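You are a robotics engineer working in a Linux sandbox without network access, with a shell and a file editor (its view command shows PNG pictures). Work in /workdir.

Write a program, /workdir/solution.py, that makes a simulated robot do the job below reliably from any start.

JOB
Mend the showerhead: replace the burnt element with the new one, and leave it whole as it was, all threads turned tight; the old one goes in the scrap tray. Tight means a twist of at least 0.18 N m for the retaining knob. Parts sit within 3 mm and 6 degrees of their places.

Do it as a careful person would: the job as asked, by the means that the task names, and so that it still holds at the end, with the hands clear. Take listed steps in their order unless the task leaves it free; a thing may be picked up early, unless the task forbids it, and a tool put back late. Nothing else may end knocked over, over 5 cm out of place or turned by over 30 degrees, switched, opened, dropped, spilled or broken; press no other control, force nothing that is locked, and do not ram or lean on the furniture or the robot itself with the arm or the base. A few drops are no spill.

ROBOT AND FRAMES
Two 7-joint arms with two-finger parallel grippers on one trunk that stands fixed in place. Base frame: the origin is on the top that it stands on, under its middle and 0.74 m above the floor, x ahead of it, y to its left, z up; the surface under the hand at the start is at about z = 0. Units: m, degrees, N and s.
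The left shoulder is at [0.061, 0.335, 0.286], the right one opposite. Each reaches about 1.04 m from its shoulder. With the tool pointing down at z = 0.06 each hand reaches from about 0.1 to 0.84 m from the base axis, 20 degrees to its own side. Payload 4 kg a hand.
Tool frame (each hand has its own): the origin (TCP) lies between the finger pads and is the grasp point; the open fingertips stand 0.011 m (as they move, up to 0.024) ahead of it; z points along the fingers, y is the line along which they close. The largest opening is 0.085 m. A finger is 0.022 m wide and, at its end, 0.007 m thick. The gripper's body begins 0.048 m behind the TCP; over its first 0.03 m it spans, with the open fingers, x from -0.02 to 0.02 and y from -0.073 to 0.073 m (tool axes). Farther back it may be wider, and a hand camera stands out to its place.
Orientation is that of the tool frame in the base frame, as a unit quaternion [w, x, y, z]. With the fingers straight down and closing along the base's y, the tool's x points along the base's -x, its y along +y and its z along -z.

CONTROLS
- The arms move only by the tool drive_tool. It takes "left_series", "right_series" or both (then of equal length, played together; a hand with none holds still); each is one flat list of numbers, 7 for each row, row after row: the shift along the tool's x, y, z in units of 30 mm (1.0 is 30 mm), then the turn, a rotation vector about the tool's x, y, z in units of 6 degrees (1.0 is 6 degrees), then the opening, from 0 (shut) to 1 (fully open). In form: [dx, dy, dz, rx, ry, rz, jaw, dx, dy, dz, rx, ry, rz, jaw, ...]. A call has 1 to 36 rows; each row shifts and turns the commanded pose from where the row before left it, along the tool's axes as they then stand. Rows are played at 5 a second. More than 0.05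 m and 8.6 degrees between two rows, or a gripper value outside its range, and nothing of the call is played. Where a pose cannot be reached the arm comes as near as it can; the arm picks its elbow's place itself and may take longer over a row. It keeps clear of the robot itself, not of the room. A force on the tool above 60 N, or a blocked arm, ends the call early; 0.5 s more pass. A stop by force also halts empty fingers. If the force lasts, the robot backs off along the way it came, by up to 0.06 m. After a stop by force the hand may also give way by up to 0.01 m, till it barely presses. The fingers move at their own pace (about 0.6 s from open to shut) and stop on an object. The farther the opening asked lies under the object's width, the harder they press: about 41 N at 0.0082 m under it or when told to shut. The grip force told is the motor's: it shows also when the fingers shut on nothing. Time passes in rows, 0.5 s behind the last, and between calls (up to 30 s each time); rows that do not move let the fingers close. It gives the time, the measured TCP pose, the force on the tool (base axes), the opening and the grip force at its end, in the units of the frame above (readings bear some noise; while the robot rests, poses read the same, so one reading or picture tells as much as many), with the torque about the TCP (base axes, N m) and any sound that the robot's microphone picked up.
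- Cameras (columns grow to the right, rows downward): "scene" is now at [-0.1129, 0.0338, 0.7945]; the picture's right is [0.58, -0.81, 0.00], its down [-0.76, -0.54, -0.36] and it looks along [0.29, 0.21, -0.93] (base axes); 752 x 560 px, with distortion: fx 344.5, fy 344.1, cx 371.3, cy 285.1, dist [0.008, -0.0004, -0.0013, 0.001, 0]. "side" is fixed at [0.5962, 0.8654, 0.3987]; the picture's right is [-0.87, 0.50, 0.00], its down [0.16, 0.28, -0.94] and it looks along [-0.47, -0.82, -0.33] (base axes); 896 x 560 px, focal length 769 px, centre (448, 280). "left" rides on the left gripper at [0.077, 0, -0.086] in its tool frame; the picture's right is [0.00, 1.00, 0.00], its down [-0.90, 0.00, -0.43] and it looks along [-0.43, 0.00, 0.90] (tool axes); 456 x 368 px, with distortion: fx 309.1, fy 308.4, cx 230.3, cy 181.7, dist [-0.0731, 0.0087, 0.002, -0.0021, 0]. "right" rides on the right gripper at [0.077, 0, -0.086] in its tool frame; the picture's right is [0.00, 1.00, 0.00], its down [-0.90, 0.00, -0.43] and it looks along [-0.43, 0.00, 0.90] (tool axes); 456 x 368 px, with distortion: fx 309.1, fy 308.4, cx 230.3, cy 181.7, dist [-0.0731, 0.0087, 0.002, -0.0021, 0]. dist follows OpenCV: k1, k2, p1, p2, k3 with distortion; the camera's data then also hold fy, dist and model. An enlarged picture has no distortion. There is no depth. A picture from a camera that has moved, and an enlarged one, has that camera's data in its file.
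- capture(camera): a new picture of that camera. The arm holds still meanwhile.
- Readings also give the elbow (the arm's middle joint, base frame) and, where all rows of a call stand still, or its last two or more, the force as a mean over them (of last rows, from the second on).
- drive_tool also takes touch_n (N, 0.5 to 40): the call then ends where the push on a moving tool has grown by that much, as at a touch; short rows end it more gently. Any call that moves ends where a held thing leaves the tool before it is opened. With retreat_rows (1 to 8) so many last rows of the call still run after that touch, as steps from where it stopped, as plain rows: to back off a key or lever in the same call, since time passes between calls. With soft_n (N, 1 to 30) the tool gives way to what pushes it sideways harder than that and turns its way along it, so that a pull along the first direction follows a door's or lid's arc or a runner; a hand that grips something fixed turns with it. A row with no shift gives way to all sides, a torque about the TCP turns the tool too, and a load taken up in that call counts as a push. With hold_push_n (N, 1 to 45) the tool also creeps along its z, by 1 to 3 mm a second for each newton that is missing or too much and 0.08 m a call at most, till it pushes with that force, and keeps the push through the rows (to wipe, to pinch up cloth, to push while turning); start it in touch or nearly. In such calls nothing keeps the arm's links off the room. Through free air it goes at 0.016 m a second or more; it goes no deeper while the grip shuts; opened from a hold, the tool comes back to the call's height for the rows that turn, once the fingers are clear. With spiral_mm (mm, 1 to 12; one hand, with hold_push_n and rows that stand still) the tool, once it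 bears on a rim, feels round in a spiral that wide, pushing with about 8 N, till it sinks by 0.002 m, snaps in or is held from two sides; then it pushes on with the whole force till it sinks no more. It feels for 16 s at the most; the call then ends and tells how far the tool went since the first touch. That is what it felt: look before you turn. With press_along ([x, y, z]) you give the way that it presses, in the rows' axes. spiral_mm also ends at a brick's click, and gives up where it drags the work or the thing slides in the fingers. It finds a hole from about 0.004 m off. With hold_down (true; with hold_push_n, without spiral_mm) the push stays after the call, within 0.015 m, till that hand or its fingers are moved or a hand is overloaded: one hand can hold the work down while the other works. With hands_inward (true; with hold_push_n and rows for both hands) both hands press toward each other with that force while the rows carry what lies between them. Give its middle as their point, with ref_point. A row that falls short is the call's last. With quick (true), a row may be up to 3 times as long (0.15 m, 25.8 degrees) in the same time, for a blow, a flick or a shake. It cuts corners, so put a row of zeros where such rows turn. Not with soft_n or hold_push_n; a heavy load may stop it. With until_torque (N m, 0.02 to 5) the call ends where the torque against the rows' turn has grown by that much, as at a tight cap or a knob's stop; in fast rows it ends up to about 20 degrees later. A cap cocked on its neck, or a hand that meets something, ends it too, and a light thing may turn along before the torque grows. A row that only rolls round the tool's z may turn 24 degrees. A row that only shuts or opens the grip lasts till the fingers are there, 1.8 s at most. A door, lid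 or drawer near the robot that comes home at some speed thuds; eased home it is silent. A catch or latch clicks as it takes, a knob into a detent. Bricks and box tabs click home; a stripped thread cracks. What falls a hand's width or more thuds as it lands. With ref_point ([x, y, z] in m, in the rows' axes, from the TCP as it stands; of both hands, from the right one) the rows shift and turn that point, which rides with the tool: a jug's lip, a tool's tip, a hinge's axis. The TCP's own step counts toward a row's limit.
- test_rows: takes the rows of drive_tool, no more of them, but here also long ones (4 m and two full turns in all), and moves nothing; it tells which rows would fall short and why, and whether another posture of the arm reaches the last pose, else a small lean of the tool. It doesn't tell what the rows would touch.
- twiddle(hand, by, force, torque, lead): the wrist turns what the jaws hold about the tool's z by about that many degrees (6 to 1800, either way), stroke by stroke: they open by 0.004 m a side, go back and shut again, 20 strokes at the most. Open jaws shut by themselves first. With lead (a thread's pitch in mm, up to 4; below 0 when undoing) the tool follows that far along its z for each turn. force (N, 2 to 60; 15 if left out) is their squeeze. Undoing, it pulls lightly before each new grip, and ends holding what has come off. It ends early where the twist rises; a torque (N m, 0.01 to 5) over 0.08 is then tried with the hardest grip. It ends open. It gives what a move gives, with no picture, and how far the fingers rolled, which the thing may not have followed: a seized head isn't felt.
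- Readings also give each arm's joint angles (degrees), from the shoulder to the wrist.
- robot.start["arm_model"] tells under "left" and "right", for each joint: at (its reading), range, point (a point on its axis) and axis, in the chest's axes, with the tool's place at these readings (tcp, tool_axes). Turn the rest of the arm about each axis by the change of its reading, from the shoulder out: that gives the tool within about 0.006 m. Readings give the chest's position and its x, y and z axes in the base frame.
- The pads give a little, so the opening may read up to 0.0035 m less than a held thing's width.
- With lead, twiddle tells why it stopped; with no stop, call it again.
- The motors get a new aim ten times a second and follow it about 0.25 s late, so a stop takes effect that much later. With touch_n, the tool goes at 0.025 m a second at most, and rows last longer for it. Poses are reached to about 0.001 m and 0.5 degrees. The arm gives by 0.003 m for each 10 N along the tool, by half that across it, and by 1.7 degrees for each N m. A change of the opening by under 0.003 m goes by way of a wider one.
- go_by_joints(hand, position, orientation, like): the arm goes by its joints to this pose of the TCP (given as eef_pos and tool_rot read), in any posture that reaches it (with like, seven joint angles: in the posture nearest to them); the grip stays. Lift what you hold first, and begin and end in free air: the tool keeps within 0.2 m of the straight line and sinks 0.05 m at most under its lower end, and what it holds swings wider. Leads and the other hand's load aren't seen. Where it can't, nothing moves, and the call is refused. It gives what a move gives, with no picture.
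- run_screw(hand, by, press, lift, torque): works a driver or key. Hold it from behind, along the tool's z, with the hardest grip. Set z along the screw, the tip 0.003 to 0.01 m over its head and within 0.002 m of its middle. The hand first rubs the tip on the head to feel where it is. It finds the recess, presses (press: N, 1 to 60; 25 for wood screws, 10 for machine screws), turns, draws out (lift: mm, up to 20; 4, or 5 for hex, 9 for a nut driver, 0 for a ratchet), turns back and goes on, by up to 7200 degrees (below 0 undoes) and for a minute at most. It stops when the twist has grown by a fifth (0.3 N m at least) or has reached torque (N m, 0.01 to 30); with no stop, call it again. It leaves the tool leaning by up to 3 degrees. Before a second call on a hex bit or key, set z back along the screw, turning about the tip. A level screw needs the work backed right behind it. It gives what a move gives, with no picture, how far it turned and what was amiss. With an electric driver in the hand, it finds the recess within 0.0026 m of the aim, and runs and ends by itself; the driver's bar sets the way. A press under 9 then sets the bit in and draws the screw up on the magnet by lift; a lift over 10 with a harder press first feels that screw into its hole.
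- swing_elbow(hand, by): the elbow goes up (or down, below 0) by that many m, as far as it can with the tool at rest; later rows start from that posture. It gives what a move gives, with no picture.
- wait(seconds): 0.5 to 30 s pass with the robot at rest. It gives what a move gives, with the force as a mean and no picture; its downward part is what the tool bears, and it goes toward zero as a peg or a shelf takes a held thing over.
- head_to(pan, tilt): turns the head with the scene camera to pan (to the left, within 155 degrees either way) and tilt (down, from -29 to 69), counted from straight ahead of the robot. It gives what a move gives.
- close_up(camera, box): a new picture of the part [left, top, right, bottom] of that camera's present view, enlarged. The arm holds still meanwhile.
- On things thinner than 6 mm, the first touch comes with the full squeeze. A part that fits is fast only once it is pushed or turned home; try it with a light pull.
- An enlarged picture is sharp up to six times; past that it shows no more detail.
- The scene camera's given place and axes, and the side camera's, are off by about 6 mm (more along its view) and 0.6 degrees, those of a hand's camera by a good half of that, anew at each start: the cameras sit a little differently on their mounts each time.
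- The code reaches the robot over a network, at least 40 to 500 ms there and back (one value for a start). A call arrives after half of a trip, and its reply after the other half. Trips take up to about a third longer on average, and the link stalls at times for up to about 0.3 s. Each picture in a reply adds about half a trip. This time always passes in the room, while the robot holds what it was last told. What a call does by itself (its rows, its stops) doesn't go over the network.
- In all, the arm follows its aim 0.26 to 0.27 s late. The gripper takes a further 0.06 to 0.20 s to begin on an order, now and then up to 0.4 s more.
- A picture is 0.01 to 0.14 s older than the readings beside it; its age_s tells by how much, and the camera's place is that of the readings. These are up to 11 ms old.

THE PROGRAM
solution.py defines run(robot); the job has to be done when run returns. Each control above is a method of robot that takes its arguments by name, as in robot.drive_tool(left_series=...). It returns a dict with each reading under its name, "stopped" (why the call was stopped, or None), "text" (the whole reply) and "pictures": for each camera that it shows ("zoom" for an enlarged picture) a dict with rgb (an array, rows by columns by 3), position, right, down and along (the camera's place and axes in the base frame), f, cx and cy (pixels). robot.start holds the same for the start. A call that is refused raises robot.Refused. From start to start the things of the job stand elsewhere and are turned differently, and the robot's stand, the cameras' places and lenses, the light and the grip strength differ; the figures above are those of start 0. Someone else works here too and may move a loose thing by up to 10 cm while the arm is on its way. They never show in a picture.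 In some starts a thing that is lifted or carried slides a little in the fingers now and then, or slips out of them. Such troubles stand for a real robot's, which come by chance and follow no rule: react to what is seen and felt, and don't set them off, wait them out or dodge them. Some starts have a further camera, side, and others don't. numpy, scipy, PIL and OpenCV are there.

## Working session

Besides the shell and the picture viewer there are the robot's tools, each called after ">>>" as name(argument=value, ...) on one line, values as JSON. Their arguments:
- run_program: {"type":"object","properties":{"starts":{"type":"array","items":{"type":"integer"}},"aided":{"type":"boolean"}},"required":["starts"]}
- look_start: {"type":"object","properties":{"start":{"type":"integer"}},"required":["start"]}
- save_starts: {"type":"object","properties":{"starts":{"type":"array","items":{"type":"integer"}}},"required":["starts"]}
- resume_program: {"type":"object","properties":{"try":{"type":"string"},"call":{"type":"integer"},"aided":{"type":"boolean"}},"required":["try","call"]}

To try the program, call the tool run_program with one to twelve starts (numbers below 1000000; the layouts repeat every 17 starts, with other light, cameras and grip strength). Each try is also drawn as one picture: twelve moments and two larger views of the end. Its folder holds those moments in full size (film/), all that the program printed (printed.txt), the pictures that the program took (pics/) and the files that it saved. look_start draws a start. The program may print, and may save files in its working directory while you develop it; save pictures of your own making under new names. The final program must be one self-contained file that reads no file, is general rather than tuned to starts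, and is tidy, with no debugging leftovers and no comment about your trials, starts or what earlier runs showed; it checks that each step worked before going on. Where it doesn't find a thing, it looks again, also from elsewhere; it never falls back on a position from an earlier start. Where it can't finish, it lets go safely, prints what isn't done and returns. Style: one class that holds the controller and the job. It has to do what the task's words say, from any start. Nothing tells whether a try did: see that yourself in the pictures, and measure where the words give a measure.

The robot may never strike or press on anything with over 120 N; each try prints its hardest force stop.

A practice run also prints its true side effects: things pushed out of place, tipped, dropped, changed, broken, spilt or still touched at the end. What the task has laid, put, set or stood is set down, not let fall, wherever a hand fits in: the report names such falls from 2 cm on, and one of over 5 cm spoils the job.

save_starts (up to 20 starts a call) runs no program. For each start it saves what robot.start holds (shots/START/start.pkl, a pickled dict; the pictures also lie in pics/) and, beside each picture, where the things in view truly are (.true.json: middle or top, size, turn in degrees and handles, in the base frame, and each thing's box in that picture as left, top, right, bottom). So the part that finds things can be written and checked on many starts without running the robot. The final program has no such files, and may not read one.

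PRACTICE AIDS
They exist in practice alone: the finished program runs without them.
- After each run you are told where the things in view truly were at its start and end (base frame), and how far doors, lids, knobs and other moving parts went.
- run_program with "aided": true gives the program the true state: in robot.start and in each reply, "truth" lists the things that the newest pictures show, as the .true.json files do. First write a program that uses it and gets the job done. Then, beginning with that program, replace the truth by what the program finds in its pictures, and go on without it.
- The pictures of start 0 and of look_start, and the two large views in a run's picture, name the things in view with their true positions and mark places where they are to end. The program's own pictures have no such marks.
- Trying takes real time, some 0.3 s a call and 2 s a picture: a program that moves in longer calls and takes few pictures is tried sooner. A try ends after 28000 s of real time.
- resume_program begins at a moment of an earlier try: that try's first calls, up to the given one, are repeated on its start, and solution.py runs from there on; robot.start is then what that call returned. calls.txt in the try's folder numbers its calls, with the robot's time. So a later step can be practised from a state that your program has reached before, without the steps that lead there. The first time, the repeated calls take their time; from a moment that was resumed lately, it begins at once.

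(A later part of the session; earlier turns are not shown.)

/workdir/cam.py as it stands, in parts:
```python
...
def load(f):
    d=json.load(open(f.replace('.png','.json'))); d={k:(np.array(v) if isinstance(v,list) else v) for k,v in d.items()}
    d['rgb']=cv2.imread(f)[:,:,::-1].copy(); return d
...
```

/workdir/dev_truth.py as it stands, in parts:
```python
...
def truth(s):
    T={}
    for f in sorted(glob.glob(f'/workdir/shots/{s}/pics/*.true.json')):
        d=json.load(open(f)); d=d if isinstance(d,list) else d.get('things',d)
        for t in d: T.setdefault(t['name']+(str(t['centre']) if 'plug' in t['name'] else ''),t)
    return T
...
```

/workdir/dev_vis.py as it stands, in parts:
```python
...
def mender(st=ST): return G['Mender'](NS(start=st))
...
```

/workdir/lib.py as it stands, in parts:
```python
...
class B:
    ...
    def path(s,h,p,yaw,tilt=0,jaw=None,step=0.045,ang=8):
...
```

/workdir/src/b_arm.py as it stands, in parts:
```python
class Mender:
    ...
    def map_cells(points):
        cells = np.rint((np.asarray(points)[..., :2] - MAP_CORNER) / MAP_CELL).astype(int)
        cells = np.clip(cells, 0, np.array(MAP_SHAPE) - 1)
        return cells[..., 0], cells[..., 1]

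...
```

```bash
cd /workdir; cat e12.py e13.py | head -150; cat lib.py | head -80
```

```text
class Dev(Mender):
    T={}
    def call(s,c,**k):
        r=super().call(c,**k)
        for t in r.get('truth') or []: s.T[t['name']]=t
        return r
    def note(s,tag,h):
        q=np.degrees(s.joints(h)).round().astype(int).tolist()
        s.log.append(f"{tag} t={s.state['time']:.0f} {h} miss={((s.measured(h)[0]-s.aim[h][:3])*1000).round(1)} q={q} F={s.state[h+'_force']} w={s.state[h+'_width']}")
    def go(s):
        s.log=[]
        for t in s.robot.start.get('truth') or []: s.T[t['name']]=t
        for h in HANDS:
            s.move_to_height(h,max(s.aim[h][2],0.36))
        for h in sorted(HANDS,key=lambda h:-SIDE[h]*s.aim[h][1]):
            s.go_to_rest(h); s.note('rest',h)
        for h in HANDS:
            s.capture(h)
            for p in ([.40,.36,.38,180,12],[.34,.11,.38,180,15]):
                s.travel(h,np.array(p)*[1,SIDE[h],1,1,1]); s.capture(h); s.note('survey',h)
            s.go_to_rest(h); s.note('back',h)
        paint(s,s.T,globals())
        plans=[]
        for h in HANDS:
            o=s.over_rod(h); j=None if o is None else s.posture(h,o); p=None if j is None else s.plan_hold(h,j,o)
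            if p: plans.append((p.score,h,o))
        _,w,hover=max(plans,key=lambda p:p[0]); g=OTHER[w]
        over=hover.copy(); over[:2]+=.04*s.heading(s.pipe); over[2]=.27
        s.travel_by_joints(w,over,over,ELBOW_CHOICES); s.drive(w,[over]); s.capture(w); s.close_up(w,np.r_[over[:2],.06],.11)
        s.travel(w,hover); s.drive(w,[hover]); s.note('hover',w); s.close_up(w,np.r_[s.rod,.104],.065)
        p=s.plan_hold(w,s.joints(w),hover); s.log.append(str(p))
        for yaw in(*p.stroke,p.wait_yaw):
            q=hover.copy(); q[3]=yaw; s.move(w,q,still=1); s.note('yaw',w); s.close_up(w,np.r_[s.rod,.104],.065)
        near=s.pipe_pose(p.lean,PIPE_APPROACH); s.jaw[g]=.6
        s.log.append('joints '+str(s.travel_by_joints(g,near,s.pipe_pose(p.lean),[p.elbow_out])))
        s.note('near',g)
        s.move(g,s.pipe_pose(p.lean,.03)); s.move(g,s.pipe_pose(p.lean),step=.005,touch_n=6); s.note('pipe',g)
        s.set_jaw(g,0); s.note('grip',g); s.capture(w)
        low=s.raised(s.aim[w],.084); r=s.robot.test_rows(**{w+'_series':s.series(w,s.line(s.aim[w],low),[.6]*9)}); s.log.append('low: '+r['text'][:200])
        s.jaw[w]=.6; s.move_to_height(w,.146); s.note('down',w); s.settle(w); s.note('settled',w)
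        for yaw in(*p.stroke,p.wait_yaw):
            q=s.aim[w].copy(); q[3]=yaw; s.drive(w,[s.aim[w]]+s.line(s.aim[w],q,turn=12)); s.note('stroke',w); s.note('  holder',g)
        s.move_to_height(w,.2)
        s.set_jaw(g,.05); s.move(g,near); s.go_to_rest(g); s.note('rest',g)
        s.close_up(w,np.r_[s.rod,.104],.065)
        e=s.loose['new element']
        for h in(w,g):
            f=s.best_pose(h,s.pose_choices(h,e,e[2]+.054,tilts=(0,15,30)),s.room(['new element']))
            if f:
                q=f[1].copy(); q[:3]-=.07*s.tool_axes(q)[:,2]; s.travel(h,q,f[1]); s.drive(h,[q]); s.note('elem',h); s.log.append(str(q)); s.capture(h); s.close_up(h,e+[0,0,.03],.045); break
            s.go_to_rest(h)
def run(robot):
    d=Dev(robot)
    try: d.go(); print('ok',d.state['time'])
    except Exception as e:
        import traceback; d.log.append(traceback.format_exc()); print('FAIL',d.state['time'],repr(e)[:150])
    open('log.txt','w').write('\n'.join(d.log))

def run(robot):
    s=Mender(robot); h='right'; L=[]
    def note(tag):
        t,R=s.measured(h); L.append((tag,((t-s.aim[h][:3])*1000).round(1).tolist(),np.degrees(s.turn_vector(R@s.tool_axes(s.aim[h]).T)).round(2).tolist()))
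    s.move_to_height(h,.36); s.go_to_rest(h)
    A=np.array([.3,-.4,.30,150,0]); B=A+[0,.09,0,0,0]
    for k in range(6):
        P=(A,B)[k%2]
        s.move(h,P); note('fast')
        for j in range(2): s.drive(h,[P]); note(' still')
        s.drive(h,[P]*5); note(' still5')
        s.drive(h,[P+[0,0,.0002,0,0]]); note(' tiny')
        s.drive(h,[P+[0,0,-.002,0,0]]); note(' 2mm')
        s.move(h,P+[0,0,-.02,0,0],step=.004); note(' 4mm rows')
        s.move(h,P+[0,0,-.04,0,0],step=.004,touch_n=5); note(' 4mm rows touch')
        s.move(h,P+[0,0,-.08,0,0],step=.01); note(' 10mm rows')
    for k in range(8):
        P=(A,B)[k%2]
        s.drive(h,s.line(s.aim[h],P+[0,0,.002,0,0])+[P]); note('fast+2mm')
    for k in range(8):
        P=(A,B)[k%2]
        s.drive(h,s.line(s.aim[h],P+[0,0,.004,0,0])+[P+[0,0,z,0,0] for z in(.003,.002,.001,0)]); note('fast+4x1mm')
    open('log.txt','w').write('\n'.join(map(str,L)))
import numpy as np, cv2, json
from scipy.spatial.transform import Rotation as Rot
np.set_printoptions(precision=4,suppress=True,linewidth=160)
def Rz(d): return Rot.from_euler('z',d,degrees=True).as_matrix()
def Ry(d): return Rot.from_euler('y',d,degrees=True).as_matrix()
def down(yaw,tilt=0): return Rz(yaw)@np.diag([-1.,1,-1])@Ry(tilt)
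def q2R(q): return Rot.from_quat([q[1],q[2],q[3],q[0]]).as_matrix()
def R2q(R):
    q=Rot.from_matrix(R).as_quat(); return [float(q[3]),float(q[0]),float(q[1]),float(q[2])]
class B:
    def __init__(s,robot):
        s.r=robot; s.st=dict(robot.start); s.truth={}
        s.upd(robot.start)
        s.jaw={h:min(1,s.st[h+'_width']/0.085) for h in('left','right')}
    def upd(s,r):
        s.st.update(r); s.last=r
        for t in (r.get('truth') or []): s.truth[t['name']]=t
        return r
    def pose(s,h): return np.array(s.st[h+'_eef_pos']),q2R(s.st[h+'_tool_rot'])
    def rows(s,h,p,R=None,jaw=None,step=0.045,ang=8,frm=None,n=None):
        p0,R0=frm or s.pose(h); R=R0 if R is None else R; p=np.array(p,float)
        jaw=s.jaw[h] if jaw is None else jaw
        rv=Rot.from_matrix(R0.T@R).as_rotvec()
        n=n or max(1,int(np.ceil(max(np.linalg.norm(p-p0)/step,np.degrees(np.linalg.norm(rv))/ang))))
        out=[];Rc=R0
        for i in range(n):
            out.append(list(Rc.T@(p-p0)/n/0.03)+list(np.degrees(rv)/n/6)+[jaw]); Rc=Rc@Rot.from_rotvec(rv/n).as_matrix()
        return out
    def show(s,h,tag='',full=False):
        r=s.last;p,R=s.pose(h)
        print(f"[{tag}] t={r.get('time')} {h} p={p} yaw={np.degrees(np.arctan2(-R[0,1],R[1,1])):.1f} F={r.get(h+'_mean force') or r.get(h+'_force')} T={r.get(h+'_ft_torque')} w={r.get(h+'_width')} g={r.get(h+'_gripper_force')} stop={str(r.get('stopped'))[:17]} q={[round(x) for x in r.get(h+'_joint angles',[])]}")
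        ex=[l for l in r['text'].split('\n') if not l.startswith(('left_','right_','time','chest','head','right joints','left joints'))]
        ex=[l for l in ex if 'joints allow' not in l]
        ex=[l[-260:] for l in ex if not l.startswith('stopped in row') or 'as much as was asked;' not in l]
        if ex: print('     ',ex)
        if full: print({k:v for k,v in r.items() if k not in('pictures','text','truth')})
    def move(s,h,p,R=None,jaw=None,step=0.045,ang=8,tag='move',still=0,**kw):
        rows=s.rows(h,p,R,jaw,step,ang)
        if jaw is not None: s.jaw[h]=jaw
        rows+= [[0]*6+[s.jaw[h]]]*still
        for i in range(0,len(rows),36):
            r=s.upd(s.r.drive_tool(**{h+'_series':[float(x) for row in rows[i:i+36] for x in row]},**kw))
            if r['stopped']: break
        s.show(h,tag); return r
    def rel(s,h,d,**kw): return s.move(h,s.pose(h)[0]+d,**kw)
    def grip(s,h,jaw,n=1):
        s.jaw[h]=jaw
        r=s.upd(s.r.drive_tool(**{h+'_series':([0.]*6+[float(jaw)])*n})); s.show(h,'grip'); return r
    def cap(s,c):
        r=s.upd(s.r.capture(camera=c)); return r['pictures'][c]
    def zoom(s,c,box):
        r=s.upd(s.r.close_up(camera=c,box=box)); return r['pictures']['zoom']
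    def tr(s,*w):
        for n,t in s.truth.items():
            if any(x in n for x in w): print('   T',{k:v for k,v in t.items() if k!='box'})
    def parts(s):
        for t in s.last.get('truth') or []:
            if not any(x in t['name'] for x in('plug','lead','shirt','leaflet','tray','scrap','cup')): print('   T',t['name'],t.get('centre'),t.get('size'),t.get('yaw'),t.get('tilt'),t.get('foot_top_z'))
    def raw(s,h,rows,tag='raw',**kw):
        s.jaw[h]=rows[-1][6]
        r=s.upd(s.r.drive_tool(**{h+'_series':[float(x) for row in rows for x in row]},**kw)); s.show(h,tag); return r
    def angles(s,h):
        p,R=s.pose(h); yaw=np.degrees(np.arctan2(-R[0,1],R[1,1])); M=down(yaw).T@R
        return yaw,np.degrees(np.arctan2(M[0,2],M[2,2]))
    def az(s,h,p): return np.degrees(np.arctan2(p[1]-(0.33 if h=='left' else -0.33),p[0]-0.06))
    def path(s,h,p,yaw,tilt=0,jaw=None,step=0.045,ang=8):
        wrap=lambda a:(a+180)%360-180
        p0,R0=s.pose(h); y0,t0=s.angles(h); p=np.array(p,float)
        jaw=s.jaw[h] if jaw is None else jaw
        j7=s.st[h+'_joint angles'][6]*(1 if h=='right' else -1)
        r0=j7+wrap(y0-s.az(h,p0)-180-j7); r1=wrap(yaw-s.az(h,p)-180)
        dy=r1-r0+wrap(s.az(h,p)-s.az(h,p0))
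        n=max(1,int(np.ceil(max(np.linalg.norm(p-p0)/step,np.hypot(dy,tilt-t0)/ang))))
        rows=[];pc,Rc=p0,R0
        for i in range(1,n+1):
            pn=p0+(p-p0)*i/n; Rn=down(y0+dy*i/n,t0+(tilt-t0)*i/n)
            rows.append(list(Rc.T@(pn-pc)/0.03)+list(np.degrees(Rot.from_matrix(Rc.T@Rn).as_rotvec())/6)+[jaw]); pc,Rc=pn,Rn
        return rows
    def go(s,h,p,yaw,tilt=0,jaw=None,step=0.045,ang=8,tag='go',**kw):
        rows=s.path(h,p,yaw,tilt,jaw,step,ang)
```

```bash
cd /workdir; grep -l twiddle e*.py runs/*/calls.txt; grep -h -i -A3 "twid" runs/*/printed.txt | cut -c1-420 | head -40; grep -h twiddle e*.py | head
```

```text
e1.py
e2.py
runs/003_start3/calls.txt
runs/004_start3/calls.txt
    r=b.upd(robot.twiddle(hand=h,by=-120,force=30,lead=-1.5)); b.show(h,'tw',True)
    r=b.upd(robot.twiddle(hand=h,by=-360,force=20,lead=-1.5)); b.show(h,'tw')
```

```bash
cd /workdir; ls runs; for r in runs/009_start3 runs/008_start3; do echo == $r; cut -c1-210 $r/printed.txt | tail -45; done
```

```text
002_start3
003_start3
004_start3
005_start3
006_start3
007_start3
008_start3
009_start3
010_start3
011_start3
012_start3
013_start3
014_start0
014_start1
014_start10
014_start11
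014_start12
014_start2
014_start4
014_start5
014_start6
014_start7
014_start8
014_start9
015_start0
015_start1
015_start12
015_start13
015_start14
015_start16
015_start2
015_start4
015_start5
015_start6
015_start8
015_start9
016_start0
017_start17
017_start18
017_start19
017_start20
017_start21
017_start22
017_start23
017_start24
017_start25
017_start26
017_start27
017_start28
== runs/009_start3
   T new element [0.217, 0.225, 0.022] [0.032, 0.032, 0.044] 133.0 0 [0.0, 0.044]
   T retaining knob [0.322, 0.008, 0.009] [0.032, 0.032, 0.018] 12.0 0 [0.0, 0.018]
[go] t=204.1 right p=[ 0.3851 -0.0307  0.2005] yaw=0.2 F=[0.3, 0.3, 0.2] T=[-0.01, 0.0, 0.02] w=0.0465 g=0.0 stop=None q=[32, 25, -15, 96, 7, 59, 131]
[go] t=206.3 right p=[0.1746 0.1    0.1892] yaw=-30.2 F=[0.0, -0.5, -0.7] T=[0.0, -0.02, 0.0] w=0.0691 g=0.0 stop=None q=[67, 26, -11, 96, 6, 58, 70]
   T shower body [0.21, 0.108, 0.064] [0.182, 0.11, 0.128] -163.0 0 [0.0, 0.128]
   T heating chamber [0.176, 0.098, 0.056] [0.048, 0.048, 0.052] -163.0 0 [0.03, 0.082]
   T strainer disc [0.385, -0.029, 0.008] [0.086, 0.086, 0.016] -133.0 0 [0.0, 0.016]
   T spray rose [0.109, -0.039, 0.025] [0.11, 0.11, 0.05] 24.0 0 [0.0, 0.05]
   T new element [0.217, 0.225, 0.022] [0.032, 0.032, 0.044] 133.0 0 [0.0, 0.044]
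   T retaining knob [0.322, 0.008, 0.009] [0.032, 0.032, 0.018] 12.0 0 [0.0, 0.018]
PICK {'name': 'heating chamber', 'centre': [0.176, 0.098, 0.056], 'size': [0.048, 0.048, 0.052], 'yaw': -163.0, 'tilt': 0, 'foot_top_z': [0.03, 0.082]}
[go] t=207.6 right p=[0.1757 0.0983 0.1077] yaw=-30.3 F=[-0.2, 0.7, -0.2] T=[-0.01, 0.02, -0.02] w=0.0617 g=0.0 stop=None q=[68, 33, -11, 104, 8, 44, 67]
[go] t=209.0 right p=[0.1756 0.0963 0.0891] yaw=-29.7 F=[-0.2, 0.3, -0.4] T=[0.0, 0.0, 0.0] w=0.0617 g=0.0 stop=None q=[67, 35, -11, 104, 9, 42, 67]
[grip] t=210.9 right p=[0.1757 0.0968 0.0894] yaw=-29.7 F=[0.5, 0.13, 0.38] T=[-0.01, 0.0, 0.0] w=0.0479 g=42.7 stop=None q=[68, 34, -11, 105, 9, 42, 67]
[go] t=212.2 right p=[0.1752 0.098  0.0988] yaw=-30.1 F=[3.7, 0.2, 0.0] T=[0.01, -0.03, 0.0] w=0.0479 g=43.1 stop=None q=[67, 34, -11, 104, 9, 44, 67]
[go] t=214.2 right p=[0.1747 0.0977 0.1996] yaw=-30.1 F=[0.2, -0.3, -0.7] T=[0.02, 0.03, -0.01] w=0.0479 g=42.3 stop=None q=[66, 25, -12, 96, 6, 59, 70]
   T shower body [0.21, 0.108, 0.064] [0.182, 0.11, 0.128] -163.0 0 [0.0, 0.128]
   T heating chamber [0.174, 0.098, 0.166] [0.048, 0.048, 0.052] -164.0 0 [0.14, 0.193]
   T strainer disc [0.385, -0.029, 0.008] [0.086, 0.086, 0.016] -133.0 0 [0.0, 0.016]
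   T spray rose [0.109, -0.039, 0.025] [0.11, 0.11, 0.05] 24.0 0 [0.0, 0.05]
   T new element [0.217, 0.225, 0.022] [0.032, 0.032, 0.044] 133.0 0 [0.0, 0.044]
   T retaining knob [0.322, 0.008, 0.009] [0.032, 0.032, 0.018] 12.0 0 [0.0, 0.018]
   T burnt element [0.176, 0.098, 0.052] [0.032, 0.032, 0.044] -163.0 0 [0.03, 0.074]
[go] t=216.6 right p=[ 0.3913 -0.1242  0.2014] yaw=-0.1 F=[-0.6, -0.4, -0.6] T=[0.0, 0.01, -0.01] w=0.0479 g=43.1 stop=None q=[23, 18, -11, 106, 4, 56, 144]
[go] t=217.8 right p=[ 0.39   -0.1264  0.067 ] yaw=-0.1 F=[0.0, -0.2, 0.6] T=[0.0, 0.02, -0.01] w=0.0479 g=42.2 stop=None q=[26, 32, -8, 116, 8, 32, 140]
[touch] t=219.2 right p=[ 0.3902 -0.1242  0.0593] yaw=0.2 F=[-0.2, 0.3, -0.3] T=[0.03, -0.01, 0.04] w=0.0479 g=43.1 stop=stopped in row 4 (right hand): the force on the tool changed by as much as was asked; the
      ["stopped in row 4 (right hand): the force on the tool changed by as much as was asked; the commanded pose now lies on the row's line, as far along as the tool got"]
[open] t=220.4 right p=[ 0.3902 -0.1242  0.0593] yaw=0.2 F=[0.05, -0.01, 0.14] T=[-0.02, 0.01, 0.02] w=0.0619 g=0.0 stop=None q=[26, 33, -8, 116, 8, 31, 140]
[go] t=221.6 right p=[ 0.3903 -0.1257  0.1292] yaw=0.2 F=[0.4, 0.8, -0.7] T=[-0.02, 0.02, 0.0] w=0.0619 g=0.0 stop=None q=[23, 25, -11, 112, 7, 43, 142]
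   T shower body [0.21, 0.108, 0.064] [0.182, 0.11, 0.128] -163.0 0 [0.0, 0.128]
   T heating chamber [0.39, -0.124, 0.026] [0.048, 0.048, 0.052] -131.0 0 [0.0, 0.052]
   T strainer disc [0.385, -0.029, 0.008] [0.086, 0.086, 0.016] -133.0 0 [0.0, 0.016]
   T spray rose [0.109, -0.039, 0.025] [0.11, 0.11, 0.05] 24.0 0 [0.0, 0.05]
   T new element [0.217, 0.225, 0.022] [0.032, 0.032, 0.044] 133.0 0 [0.0, 0.044]
   T retaining knob [0.322, 0.008, 0.009] [0.032, 0.032, 0.018] 12.0 0 [0.0, 0.018]
   T burnt element [0.176, 0.098, 0.052] [0.032, 0.032, 0.044] -163.0 0 [0.03, 0.074]
[go] t=222.8 right p=[ 0.3897 -0.1255  0.2006] yaw=-0.2 F=[0.8, 0.3, 0.1] T=[-0.03, 0.01, 0.02] w=0.0619 g=0.1 stop=None q=[22, 18, -13, 106, 5, 56, 143]
[go] t=225.6 right p=[0.174  0.098  0.1912] yaw=-29.5 F=[-0.2, 0.1, -0.1] T=[0.03, 0.0, 0.02] w=0.0689 g=0.0 stop=None q=[65, 26, -13, 97, 6, 58, 70]
   T shower body [0.21, 0.108, 0.064] [0.182, 0.11, 0.128] -163.0 0 [0.0, 0.128]
   T heating chamber [0.39, -0.124, 0.026] [0.048, 0.048, 0.052] -131.0 0 [0.0, 0.052]
   T strainer disc [0.385, -0.029, 0.008] [0.086, 0.086, 0.016] -133.0 0 [0.0, 0.016]
   T spray rose [0.109, -0.039, 0.025] [0.11, 0.11, 0.05] 24.0 0 [0.0, 0.05]
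   T new element [0.217, 0.225, 0.022] [0.032, 0.032, 0.044] 133.0 0 [0.0, 0.044]
   T retaining knob [0.322, 0.008, 0.009] [0.032, 0.032, 0.018] 12.0 0 [0.0, 0.018]
   T burnt element [0.176, 0.098, 0.052] [0.032, 0.032, 0.044] -163.0 0 [0.03, 0.074]
== runs/008_start3
[raw] t=98.3 right p=[0.1751 0.098  0.1444] yaw=93.1 F=[0.1, -0.9, -0.5] T=[0.01, -0.03, -0.01] w=0.0423 g=0.0 stop=None q=[112, 38, 58, 103, -37, 60, -127]
[raw] t=104.4 right p=[0.1753 0.0978 0.1459] yaw=33.2 F=[0.44, 0.58, -6.87] T=[-0.07, 0.02, 0.02] w=0.0314 g=43.2 stop=None q=[44, 38, -49, 100, 33, 58, 108]
   T retaining knob [0.175, 0.098, 0.131] -130.0 0 [0.121, 0.14]
[raw] t=105.9 right p=[0.1751 0.098  0.1461] yaw=33.2 F=[0.7, 0.2, 0.5] T=[0.0, 0.02, 0.0] w=0.0425 g=0.0 stop=None q=[44, 38, -49, 100, 33, 58, 108]
[gbj] t=120.1 right p=[0.1749 0.098  0.1457] yaw=123.4 F=[0.0, -0.2, -0.3] T=[0.01, 0.04, 0.04] w=0.0425 g=0.0 stop=None q=[46, 36, -44, 100, 30, 57, -159]
[raw] t=121.1 right p=[0.175  0.0978 0.1462] yaw=92.9 F=[-0.7, -0.8, 0.8] T=[-0.02, -0.01, 0.0] w=0.0425 g=0.1 stop=None q=[60, 31, -22, 100, 14, 52, -175]
[raw] t=127.3 right p=[0.1757 0.0981 0.1479] yaw=33.4 F=[0.35, 0.7, -7.49] T=[0.01, 0.05, 0.05] w=0.0318 g=42.9 stop=None q=[33, 68, -94, 99, 68, 90, 80]
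   T retaining knob [0.175, 0.098, 0.132] 170.0 0 [0.123, 0.141]
[raw] t=133.6 right p=[0.1753 0.098  0.1485] yaw=93.1 F=[-0.9, 0.2, 0.2] T=[-0.01, 0.02, -0.02] w=0.0428 g=0.0 stop=None q=[110, 36, 54, 102, -33, 59, -130]
[raw] t=139.9 right p=[0.1753 0.0978 0.1502] yaw=33.1 F=[0.36, 0.86, -6.56] T=[0.09, 0.12, -0.03] w=0.0315 g=42.4 stop=None q=[43, 38, -50, 99, 34, 59, 108]
   T retaining knob [0.175, 0.098, 0.133] 110.0 0 [0.123, 0.142]
[raw] t=146.1 right p=[0.1751 0.0981 0.1503] yaw=92.8 F=[-0.7, 0.0, 0.2] T=[-0.01, -0.02, 0.03] w=0.0426 g=0.0 stop=None q=[107, 35, 49, 102, -30, 58, -133]
[raw] t=152.3 right p=[0.1754 0.0978 0.1537] yaw=33.2 F=[-0.27, 0.22, -0.26] T=[-0.04, 0.02, -0.01] w=0.0315 g=42.0 stop=None q=[43, 38, -51, 99, 34, 60, 108]
   T retaining knob [0.175, 0.098, 0.136] 50.0 1 [0.127, 0.145]
[raw] t=154.1 right p=[0.1748 0.0977 0.1814] yaw=33.2 F=[0.6, -0.1, 0.2] T=[0.0, -0.01, -0.01] w=0.0315 g=42.3 stop=None q=[42, 36, -53, 97, 32, 64, 109]
   T retaining knob [0.175, 0.097, 0.164] 50.0 1 [0.154, 0.173]
   T shower body [0.21, 0.108, 0.064] [0.182, 0.11, 0.128] -164.0 0 [0.0, 0.128]
   T spray rose [0.175, 0.098, 0.091] [0.11, 0.11, 0.05] -164.0 0 [0.066, 0.116]
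   T new element [0.217, 0.225, 0.022] [0.032, 0.032, 0.044] 133.0 0 [0.0, 0.044]
   T retaining knob [0.175, 0.098, 0.163] [0.032, 0.032, 0.018] 50.0 1 [0.154, 0.173]
```

```bash
cd /workdir; for r in runs/003_start3 runs/004_start3; do echo == $r; grep -A2 "\[tw\]" $r/printed.txt | cut -c1-500 | head -14; done; for r in runs/01[0-3]_start3; do echo == $r; grep -v "^   T [shnb]" $r/printed.txt | grep -n -i -B1 -A2 "asked\|torque" | cut -c1-190 | tail -24; done
```

```text
== runs/003_start3
[tw] t=26.7 right p=[0.1755 0.0993 0.134 ] yaw=-0.3 F=[-0.1, 0.4, -0.1] T=[-0.02, 0.03, 0.0] w=0.0467 g=0.1 stop=None q=[51.2, 34.5, -35.0, 101.1, 23.8, 51.6, 83.3]
      ['fingers rolled: -120.0', 'strokes: 3']
{'stopped': None, 'time': 26.7, 'left_eef_pos': [0.3831, 0.4557, 0.3307], 'left_tool_rot': [0.0, 0.0, 1.0, 0.0], 'left_force': [0.9, -0.4, 0.1], 'left_mean force': [-0.07, 0.06, -0.03], 'left_ft_torque': [-0.02, -0.02, -0.03], 'left_width': 0.0853, 'left_gripper_force': 0.1, 'left_joint angles': [28.4, 6.5, 56.5, 97.9, -5.6, 78.6, -151.0], 'left_elbow': [0.1083, 0.3136, 0.7008], 'right_eef_pos': [0.1755, 0.0993, 0.134], 'right_tool_rot': [-0.004, 0.003, 1.0, 0.004], 'right_force': [-0.1, 0.4, -0
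== runs/004_start3
[tw] t=61.4 right p=[0.1772 0.0947 0.1291] yaw=0.1 F=[-0.2, -1.7, 0.4] T=[0.02, 0.03, 0.05] w=0.0481 g=0.1 stop=None q=[49.2, 36.5, -39.0, 100.9, 28.0, 53.7, 80.0]
      ['fingers rolled: -360.0', 'strokes: 4']
   T shower body [0.177, 0.129, 0.064] [0.182, 0.11, 0.128] -86.0 0 [0.0, 0.128]
== runs/010_start3
== runs/011_start3
== runs/012_start3
39-[screw] t=497.8 right p=[0.1748 0.0979 0.1389] yaw=29.3 F=[0.2, -1.0, 0.2] T=[0.18, -0.04, -0.08] w=0.0318 g=42.8 stop=stopped in row 3  q=[46, 37, -45, 101, 31, 55, 107]
40:      ['stopped in row 3 (right hand): the torque grew by the amount asked; the commanded pose is now the measured one']
41-   T [('retaining', [0.175, 0.098, 0.125], 160.0, 0)]
42:['time: 497.8', 'left_eef_pos: [0.2536, 0.1221, 0.0311]'] stopped in row 3 (right hand): the torque grew by the amount asked; the commanded pose is now the measured one
43-[rest] t=499.1 right p=[0.1748 0.098  0.1389] yaw=29.5 F=[-0.41, -1.38, 1.15] T=[0.09, 0.03, -0.04] w=0.0318 g=43.2 stop=None q=[46, 37, -45, 101, 31, 55, 107]
44-[tight] t=500.1 right p=[0.1748 0.0981 0.1388] yaw=26.9 F=[-0.2, -1.2, 0.2] T=[0.08, -0.04, 0.05] w=0.0318 g=42.9 stop=None q=[46, 37, -44, 101, 30, 55, 105]
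== runs/013_start3
5-[screw] t=517.7 right p=[0.1743 0.0982 0.1438] yaw=-160.4 F=[-1.0, -1.6, 0.3] T=[0.1, -0.04, -0.12] w=0.0311 g=42.8 stop=stopped in row 17 q=[77, 29, 3, 101, -2, 50, -53]
6:      ['stopped in row 17 (right hand): the torque grew by the amount asked; the commanded pose is now the measured one']
7-   T [('shower bo', [0.21, 0.108, 0.064], -164.0, 0), ('spray ros', [0.176, 0.098, 0.091], -151.0, 0), ('retaining', [0.175, 0.099, 0.125], -58.0, 0)] [-0.1, 1.9, 0.0] [-0.05, 0.08, 0.09]
8-[rest] t=518.9 right p=[0.1741 0.0983 0.1438] yaw=-160.1 F=[-0.31, -1.16, 0.34] T=[-0.02, -0.07, 0.09] w=0.0311 g=42.8 stop=None q=[77, 29, 3, 101, -2, 50, -53]
--
28-left_mean force: [1.69, -1.3, 0.52]
29:left_ft_torque: [0.44, 0.06, -0.18]
30-left_width: 0.0246
31-left_gripper_force: 43.2
--
37-right_mean force: [-1.91, 1.28, 0.21]
38:right_ft_torque: [-0.21, -0.01, 0.3]
39-right_width: 0.0317
40-right_gripper_force: 42.8
```

```bash
cd /workdir; cut -c1-200 runs/013_start3/printed.txt | head -60; sed -n 43,70p runs/012_start3/printed.txt | cut -c1-170
```

```text
[grip] t=510.4 right p=[0.175  0.0976 0.1386] yaw=-7.5 F=[0.17, -0.03, 0.21] T=[0.0, -0.04, -0.02] w=0.0425 g=0.1 stop=None q=[50, 34, -37, 101, 25, 53, 75]
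[gc] t=511.8 right p=[0.1755 0.0985 0.1442] yaw=20.3 F=[0.0, 0.0, 0.2] T=[-0.04, 0.03, 0.01] w=0.0425 g=0.1 stop=None q=[46, 37, -45, 100, 30, 56, 98]
[grip] t=512.8 right p=[0.1756 0.0983 0.1442] yaw=20.1 F=[0.22, -0.97, 0.77] T=[-0.03, -0.05, -0.01] w=0.0311 g=42.9 stop=None q=[46, 37, -45, 100, 30, 56, 98]
[raw] t=513.8 right p=[0.1756 0.0983 0.1442] yaw=20.1 F=[0.56, -1.43, 0.8] T=[-0.01, 0.0, -0.02] w=0.0311 g=43.6 stop=None q=[46, 37, -45, 100, 30, 56, 98]
[screw] t=517.7 right p=[0.1743 0.0982 0.1438] yaw=-160.4 F=[-1.0, -1.6, 0.3] T=[0.1, -0.04, -0.12] w=0.0311 g=42.8 stop=stopped in row 17 q=[77, 29, 3, 101, -2, 50, -53]
      ['stopped in row 17 (right hand): the torque grew by the amount asked; the commanded pose is now the measured one']
   T [('shower bo', [0.21, 0.108, 0.064], -164.0, 0), ('spray ros', [0.176, 0.098, 0.091], -151.0, 0), ('retaining', [0.175, 0.099, 0.125], -58.0, 0)] [-0.1, 1.9, 0.0] [-0.05, 0.08, 0.09]
[rest] t=518.9 right p=[0.1741 0.0983 0.1438] yaw=-160.1 F=[-0.31, -1.16, 0.34] T=[-0.02, -0.07, 0.09] w=0.0311 g=42.8 stop=None q=[77, 29, 3, 101, -2, 50, -53]
[tight] t=519.9 right p=[0.1739 0.0983 0.1437] yaw=-162.5 F=[-0.8, 0.5, -0.7] T=[0.06, -0.01, 0.13] w=0.0311 g=42.5 stop=None q=[78, 29, 4, 101, -2, 50, -55]
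   T [('shower bo', [0.209, 0.108, 0.064], -164.0, 0), ('retaining', [0.175, 0.099, 0.125], -60.0, 0)] [0.9, -1.2, 0.5] [0.06, -0.03, -0.1]
[tight] t=521.0 right p=[0.1738 0.0983 0.1437] yaw=-165.7 F=[-0.9, -0.2, -0.1] T=[-0.1, 0.0, 0.22] w=0.0311 g=42.6 stop=None q=[78, 29, 5, 101, -3, 50, -58]
   T [('shower bo', [0.209, 0.108, 0.064], -164.0, 0), ('retaining', [0.175, 0.099, 0.125], -64.0, 0)] [0.0, -1.1, 0.2] [0.14, -0.03, -0.15]
[tight] t=522.0 right p=[0.1742 0.0983 0.1437] yaw=-168.7 F=[-1.2, 0.1, 0.9] T=[0.12, 0.11, 0.26] w=0.0311 g=42.4 stop=None q=[78, 29, 5, 101, -4, 50, -60]
   T [('shower bo', [0.21, 0.108, 0.064], -164.0, 0), ('retaining', [0.175, 0.099, 0.125], -66.0, 0)] [1.0, -0.9, -0.4] [0.02, 0.03, -0.16]
[tight] t=523.0 right p=[0.1738 0.0986 0.1436] yaw=-171.5 F=[-0.9, -0.3, 1.1] T=[-0.15, 0.01, 0.27] w=0.0311 g=42.9 stop=None q=[79, 29, 6, 101, -4, 50, -63]
   T [('shower bo', [0.209, 0.108, 0.064], -164.0, 0), ('retaining', [0.175, 0.099, 0.125], -69.0, 0)] [1.5, -1.6, 0.2] [0.26, -0.02, -0.11]
[tight] t=524.0 right p=[0.1738 0.0987 0.1436] yaw=-174.4 F=[-0.6, 1.4, 0.3] T=[-0.01, 0.09, 0.36] w=0.0311 g=42.9 stop=None q=[80, 29, 7, 101, -4, 50, -65]
   T [('shower bo', [0.209, 0.108, 0.064], -164.0, 0), ('retaining', [0.175, 0.099, 0.125], -72.0, 0)] [0.8, -2.0, -0.3] [0.18, -0.13, -0.3]
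[tight] t=525.0 right p=[0.1741 0.0987 0.1437] yaw=-177.3 F=[-3.0, 1.5, -0.7] T=[-0.31, -0.12, 0.07] w=0.0317 g=42.6 stop=None q=[80, 29, 8, 101, -5, 50, -67]
   T [('shower bo', [0.21, 0.108, 0.064], -164.0, 0), ('retaining', [0.175, 0.099, 0.125], -75.0, 0)] [1.2, -0.2, 0.3] [0.39, 0.23, -0.03]
[tight] t=526.1 right p=[0.1744 0.0994 0.1437] yaw=179.7 F=[-2.6, 0.8, 0.0] T=[0.18, 0.08, 0.42] w=0.0317 g=42.9 stop=None q=[80, 29, 8, 101, -6, 51, -70]
   T [('shower bo', [0.21, 0.109, 0.064], -165.0, 0), ('retaining', [0.175, 0.099, 0.125], -77.0, 0)] [2.0, -1.7, -0.4] [0.12, 0.11, -0.37]
[rest] t=527.3 right p=[0.174  0.0988 0.1434] yaw=179.5 F=[-1.91, 1.28, 0.21] T=[-0.21, -0.01, 0.3] w=0.0317 g=42.8 stop=None q=[80, 29, 8, 101, -6, 51, -70]
time: 527.3
left_eef_pos: [0.2544, 0.1209, 0.031]
left_tool_rot: [0.038, 0.944, 0.136, -0.299]
left_force: [0.6, -0.9, 0.7]
left_mean force: [1.69, -1.3, 0.52]
left_ft_torque: [0.44, 0.06, -0.18]
left_width: 0.0246
left_gripper_force: 43.2
left_joint angles: [36.0, 46.1, 17.5, 116.5, -39.0, 57.4, -4.0]
left_elbow: [0.3121, 0.1588, 0.5769]
right_eef_pos: [0.174, 0.0988, 0.1434]
right_tool_rot: [0.001, 1.0, -0.004, -0.004]
right_force: [-1.3, 2.1, -0.5]
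right_mean force: [-1.91, 1.28, 0.21]
right_ft_torque: [-0.21, -0.01, 0.3]
right_width: 0.0317
right_gripper_force: 42.8
right_joint angles: [80.3, 28.8, 8.2, 101.2, -5.7, 50.6, -70.0]
right_elbow: [0.1012, -0.1282, 0.654]
right joints allow a turn about the tool's z of: [140.0, -310.0]
chest position: [-0.0, -0.0, 0.2859]
chest axes: [[1.0, 0.0, 0.0], [0.0, 1.0, 0.0], [0.0, 0.0, 1.0]]
[rest] t=499.1 right p=[0.1748 0.098  0.1389] yaw=29.5 F=[-0.41, -1.38, 1.15] T=[0.09, 0.03, -0.04] w=0.0318 g=43.2 stop=None q=[46, 37, -45, 101, 31, 55, 107]
[tight] t=500.1 right p=[0.1748 0.0981 0.1388] yaw=26.9 F=[-0.2, -1.2, 0.2] T=[0.08, -0.04, 0.05] w=0.0318 g=42.9 stop=None q=[46, 37, -44, 101, 30, 55, 105]
   T [('shower bo', [0.209, 0.108, 0.064], -163.0, 0), ('retaining', [0.174, 0.098, 0.125], 157.0, 0)]
[tight] t=501.1 right p=[0.1749 0.0981 0.1388] yaw=23.5 F=[-0.3, -0.5, 0.6] T=[0.01, 0.0, 0.06] w=0.0318 g=42.8 stop=None q=[46, 37, -43, 101, 30, 54, 102]
   T [('shower bo', [0.209, 0.108, 0.064], -163.0, 0), ('retaining', [0.175, 0.098, 0.125], 154.0, 0)]
[tight] t=502.1 right p=[0.1749 0.0983 0.1389] yaw=20.7 F=[0.8, -0.4, -0.6] T=[0.24, -0.04, 0.04] w=0.0318 g=42.5 stop=None q=[47, 36, -43, 101, 29, 54, 100]
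   T [('shower bo', [0.209, 0.109, 0.064], -163.0, 0), ('retaining', [0.175, 0.098, 0.125], 151.0, 0)]
[tight] t=503.3 right p=[0.175  0.0982 0.1388] yaw=17.6 F=[-0.8, -0.1, -0.2] T=[0.13, 0.04, 0.03] w=0.0318 g=42.9 stop=None q=[47, 36, -42, 101, 28, 54, 97]
   T [('shower bo', [0.209, 0.109, 0.064], -163.0, 0), ('retaining', [0.175, 0.098, 0.125], 148.0, 0)]
[tight] t=504.4 right p=[0.175  0.0981 0.1388] yaw=14.8 F=[-0.2, -0.7, 0.3] T=[0.02, -0.01, 0.02] w=0.0318 g=42.7 stop=None q=[48, 36, -41, 101, 28, 54, 95]
   T [('shower bo', [0.209, 0.109, 0.064], -163.0, 0), ('retaining', [0.175, 0.098, 0.125], 145.0, 0)]
[tight] t=505.4 right p=[0.175  0.0984 0.1389] yaw=11.6 F=[-0.4, 0.2, -0.5] T=[0.28, -0.06, 0.09] w=0.0318 g=42.6 stop=None q=[48, 36, -40, 101, 27, 54, 92]
   T [('shower bo', [0.209, 0.109, 0.064], -163.0, 0), ('retaining', [0.175, 0.098, 0.125], 142.0, 0)]
[tight] t=506.4 right p=[0.1749 0.0982 0.1388] yaw=8.7 F=[0.7, -1.0, -0.5] T=[0.1, 0.0, 0.04] w=0.0318 g=42.6 stop=None q=[48, 35, -40, 101, 27, 53, 90]
   T [('shower bo', [0.209, 0.109, 0.064], -163.0, 0), ('retaining', [0.175, 0.098, 0.125], 139.0, 0)]
[tight] t=507.4 right p=[0.1751 0.0985 0.1387] yaw=5.7 F=[-0.2, -0.9, 0.3] T=[0.24, -0.03, 0.03] w=0.0318 g=43.0 stop=None q=[49, 35, -39, 101, 26, 53, 87]
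   T [('shower bo', [0.209, 0.109, 0.064], -163.0, 0), ('retaining', [0.175, 0.099, 0.126], 136.0, 0)]
[tight] t=508.4 right p=[0.1751 0.0981 0.1386] yaw=2.7 F=[0.2, -0.5, -0.3] T=[0.24, -0.03, 0.03] w=0.0318 g=42.3 stop=None q=[49, 35, -38, 101, 26, 53, 85]
   T [('shower bo', [0.209, 0.109, 0.064], -163.0, 0), ('retaining', [0.175, 0.098, 0.125], 133.0, 0)]
[tight] t=509.4 right p=[0.1752 0.0983 0.1387] yaw=-0.3 F=[0.0, -0.3, 0.4] T=[0.31, -0.05, 0.06] w=0.0318 g=43.1 stop=None q=[50, 35, -37, 101, 25, 53, 82]
   T [('shower bo', [0.209, 0.109, 0.064], -163.0, 0), ('retaining', [0.175, 0.098, 0.125], 130.0, 0)]
[tight] t=510.5 right p=[0.1752 0.0984 0.1387] yaw=-3.6 F=[0.2, -0.6, -0.3] T=[0.27, -0.02, 0.04] w=0.0318 g=43.0 stop=None q=[50, 34, -36, 101, 24, 53, 80]
   T [('shower bo', [0.209, 0.109, 0.064], -163.0, 0), ('retaining', [0.175, 0.099, 0.126], 127.0, 0)]
[tight] t=511.5 right p=[0.1751 0.0982 0.1386] yaw=-6.4 F=[0.2, -0.8, -0.1] T=[0.34, -0.06, 0.08] w=0.0318 g=42.6 stop=None q=[51, 34, -36, 101, 24, 52, 77]
   T [('shower bo', [0.209, 0.109, 0.064], -163.0, 0), ('retaining', [0.175, 0.098, 0.125], 124.0, 0)]
```

```bash
cd /workdir; cat dev_truth.py | head -30; python3 -c "
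from dev_truth import truth
import numpy as np,pickle
from dev_vis import *
for n in range(17):
    T=truth(n); e=T['new element']; t=T.get('spares tray'); M=pickle.load(open(f'v/map{n}.pkl','rb')) if os.path.exists(f'v/map{n}.pkl') else None
    k=mender()
    print(n,e['centre'],e.get('foot_top_z'),e.get('tilt'),t and (t['centre'],t['size']), M and (M['in_tray'][k.map_cells(np.array(e['centre']))], M['loose']['new element']))
"
```

```text
import json,glob,pickle,numpy as np,cv2
def truth(s):
    T={}
    for f in sorted(glob.glob(f'/workdir/shots/{s}/pics/*.true.json')):
        d=json.load(open(f)); d=d if isinstance(d,list) else d.get('things',d)
        for t in d: T.setdefault(t['name']+(str(t['centre']) if 'plug' in t['name'] else ''),t)
    return T
def paint(m,T,G):
    P=m.map_points(); g=np.zeros(G['MAP_SHAPE'])
    for n,t in T.items():
        if n.endswith('tray') or n=='leaflet':
            o=P-t['centre'][:2]; u=o@m.heading(t['yaw']); v=o@m.heading(t['yaw']+90)
            ins=(abs(u)<t['size'][0]/2)&(abs(v)<t['size'][1]/2)
            if n=='leaflet':
                v=v*np.sign(m.heading(t['yaw']+90)[0]); g=np.maximum(g,np.clip((v+t['size'][1]/2)*1.4,0,.27)*(abs(u)<.24))
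            else: g[ins]=.024
        elif 'corners' in t:
            c=np.array(t['corners'])[:,:2]; im=np.zeros(g.shape,np.uint8)
            cv2.fillConvexPoly(im,cv2.convexHull(np.int32((c-G['MAP_CORNER'])/G['MAP_CELL'])[:,::-1].copy()),1)
            g[im>0]=np.maximum(g[im>0],.069 if 'shirt' in n else .012)
    m.ground=g
    b=T['shower body']; m.rod=np.array(b['centre'][:2])+.036*m.heading(b['yaw']); m.pipe=m.wrap(b['yaw']+180)
    if 'new element' in T: m.loose['new element']=np.array([*T['new element']['centre'][:2],T['new element']['foot_top_z'][0]])
    if 'scrap tray' in T: m.tray=np.array(T['scrap tray']['centre'][:2])
0 [0.263, 0.438, 0.026] [0.004, 0.048] 0 ([0.245, 0.416, 0.011], [0.14, 0.12, 0.022]) (True, array([0.2588, 0.4365, 0.0027]))
1 [0.162, 0.221, 0.026] [0.004, 0.048] 0 None (False, array([0.1688, 0.2239, 0.0018]))
2 [0.204, 0.25, 0.022] [0.0, 0.044] 0 None (False, array([0.2005, 0.2508, 0.0027]))
3 [0.217, 0.225, 0.022] [0.0, 0.044] 0 ([0.249, 0.356, 0.011], [0.14, 0.12, 0.022]) None
4 [0.237, 0.16, 0.026] [0.004, 0.048] 0 ([0.204, 0.119, 0.011], [0.14, 0.12, 0.022]) (False, array([0.2412, 0.1615, 0.0024]))
5 [0.266, 0.512, 0.022] [0.0, 0.044] 0 None (False, array([0.2641, 0.5116, 0.0011]))
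6 [0.056, 0.24, 0.022] [0.0, 0.044] 0 ([0.219, 0.229, 0.011], [0.14, 0.12, 0.022]) (False, array([0.0524, 0.2421, 0.002 ]))
7 [0.203, 0.141, 0.026] [0.004, 0.048] 0 None None
8 [0.158, 0.154, 0.022] [0.0, 0.044] 0 ([0.267, 0.231, 0.011], [0.14, 0.12, 0.022]) (False, array([0.164 , 0.1539, 0.0023]))
9 [0.26, 0.016, 0.022] [0.0, 0.044] 0 None (False, array([0.2615, 0.0161, 0.0023]))
10 [0.208, 0.161, 0.026] [0.004, 0.048] 0 None None
11 [0.159, 0.086, 0.026] [0.004, 0.048] 0 ([0.186, 0.116, 0.011], [0.14, 0.12, 0.022]) None
12 [0.222, 0.055, 0.022] [0.0, 0.044] 0 None (False, array([0.2324, 0.058 , 0.0025]))
13 [0.171, 0.287, 0.026] [0.004, 0.048] 0 None (False, array([0.1698, 0.2846, 0.0016]))
14 [0.036, 0.171, 0.022] [0.0, 0.044] 0 ([0.215, 0.217, 0.011], [0.14, 0.12, 0.022]) (False, array([0.0305, 0.1745, 0.0025]))
15 [0.139, 0.234, 0.022] [0.0, 0.044] 0 ([0.262, 0.317, 0.011], [0.14, 0.12, 0.022]) None
16 [0.293, 0.352, 0.026] [0.004, 0.048] 0 None (True, array([0.2933, 0.3509, 0.0021]))
```

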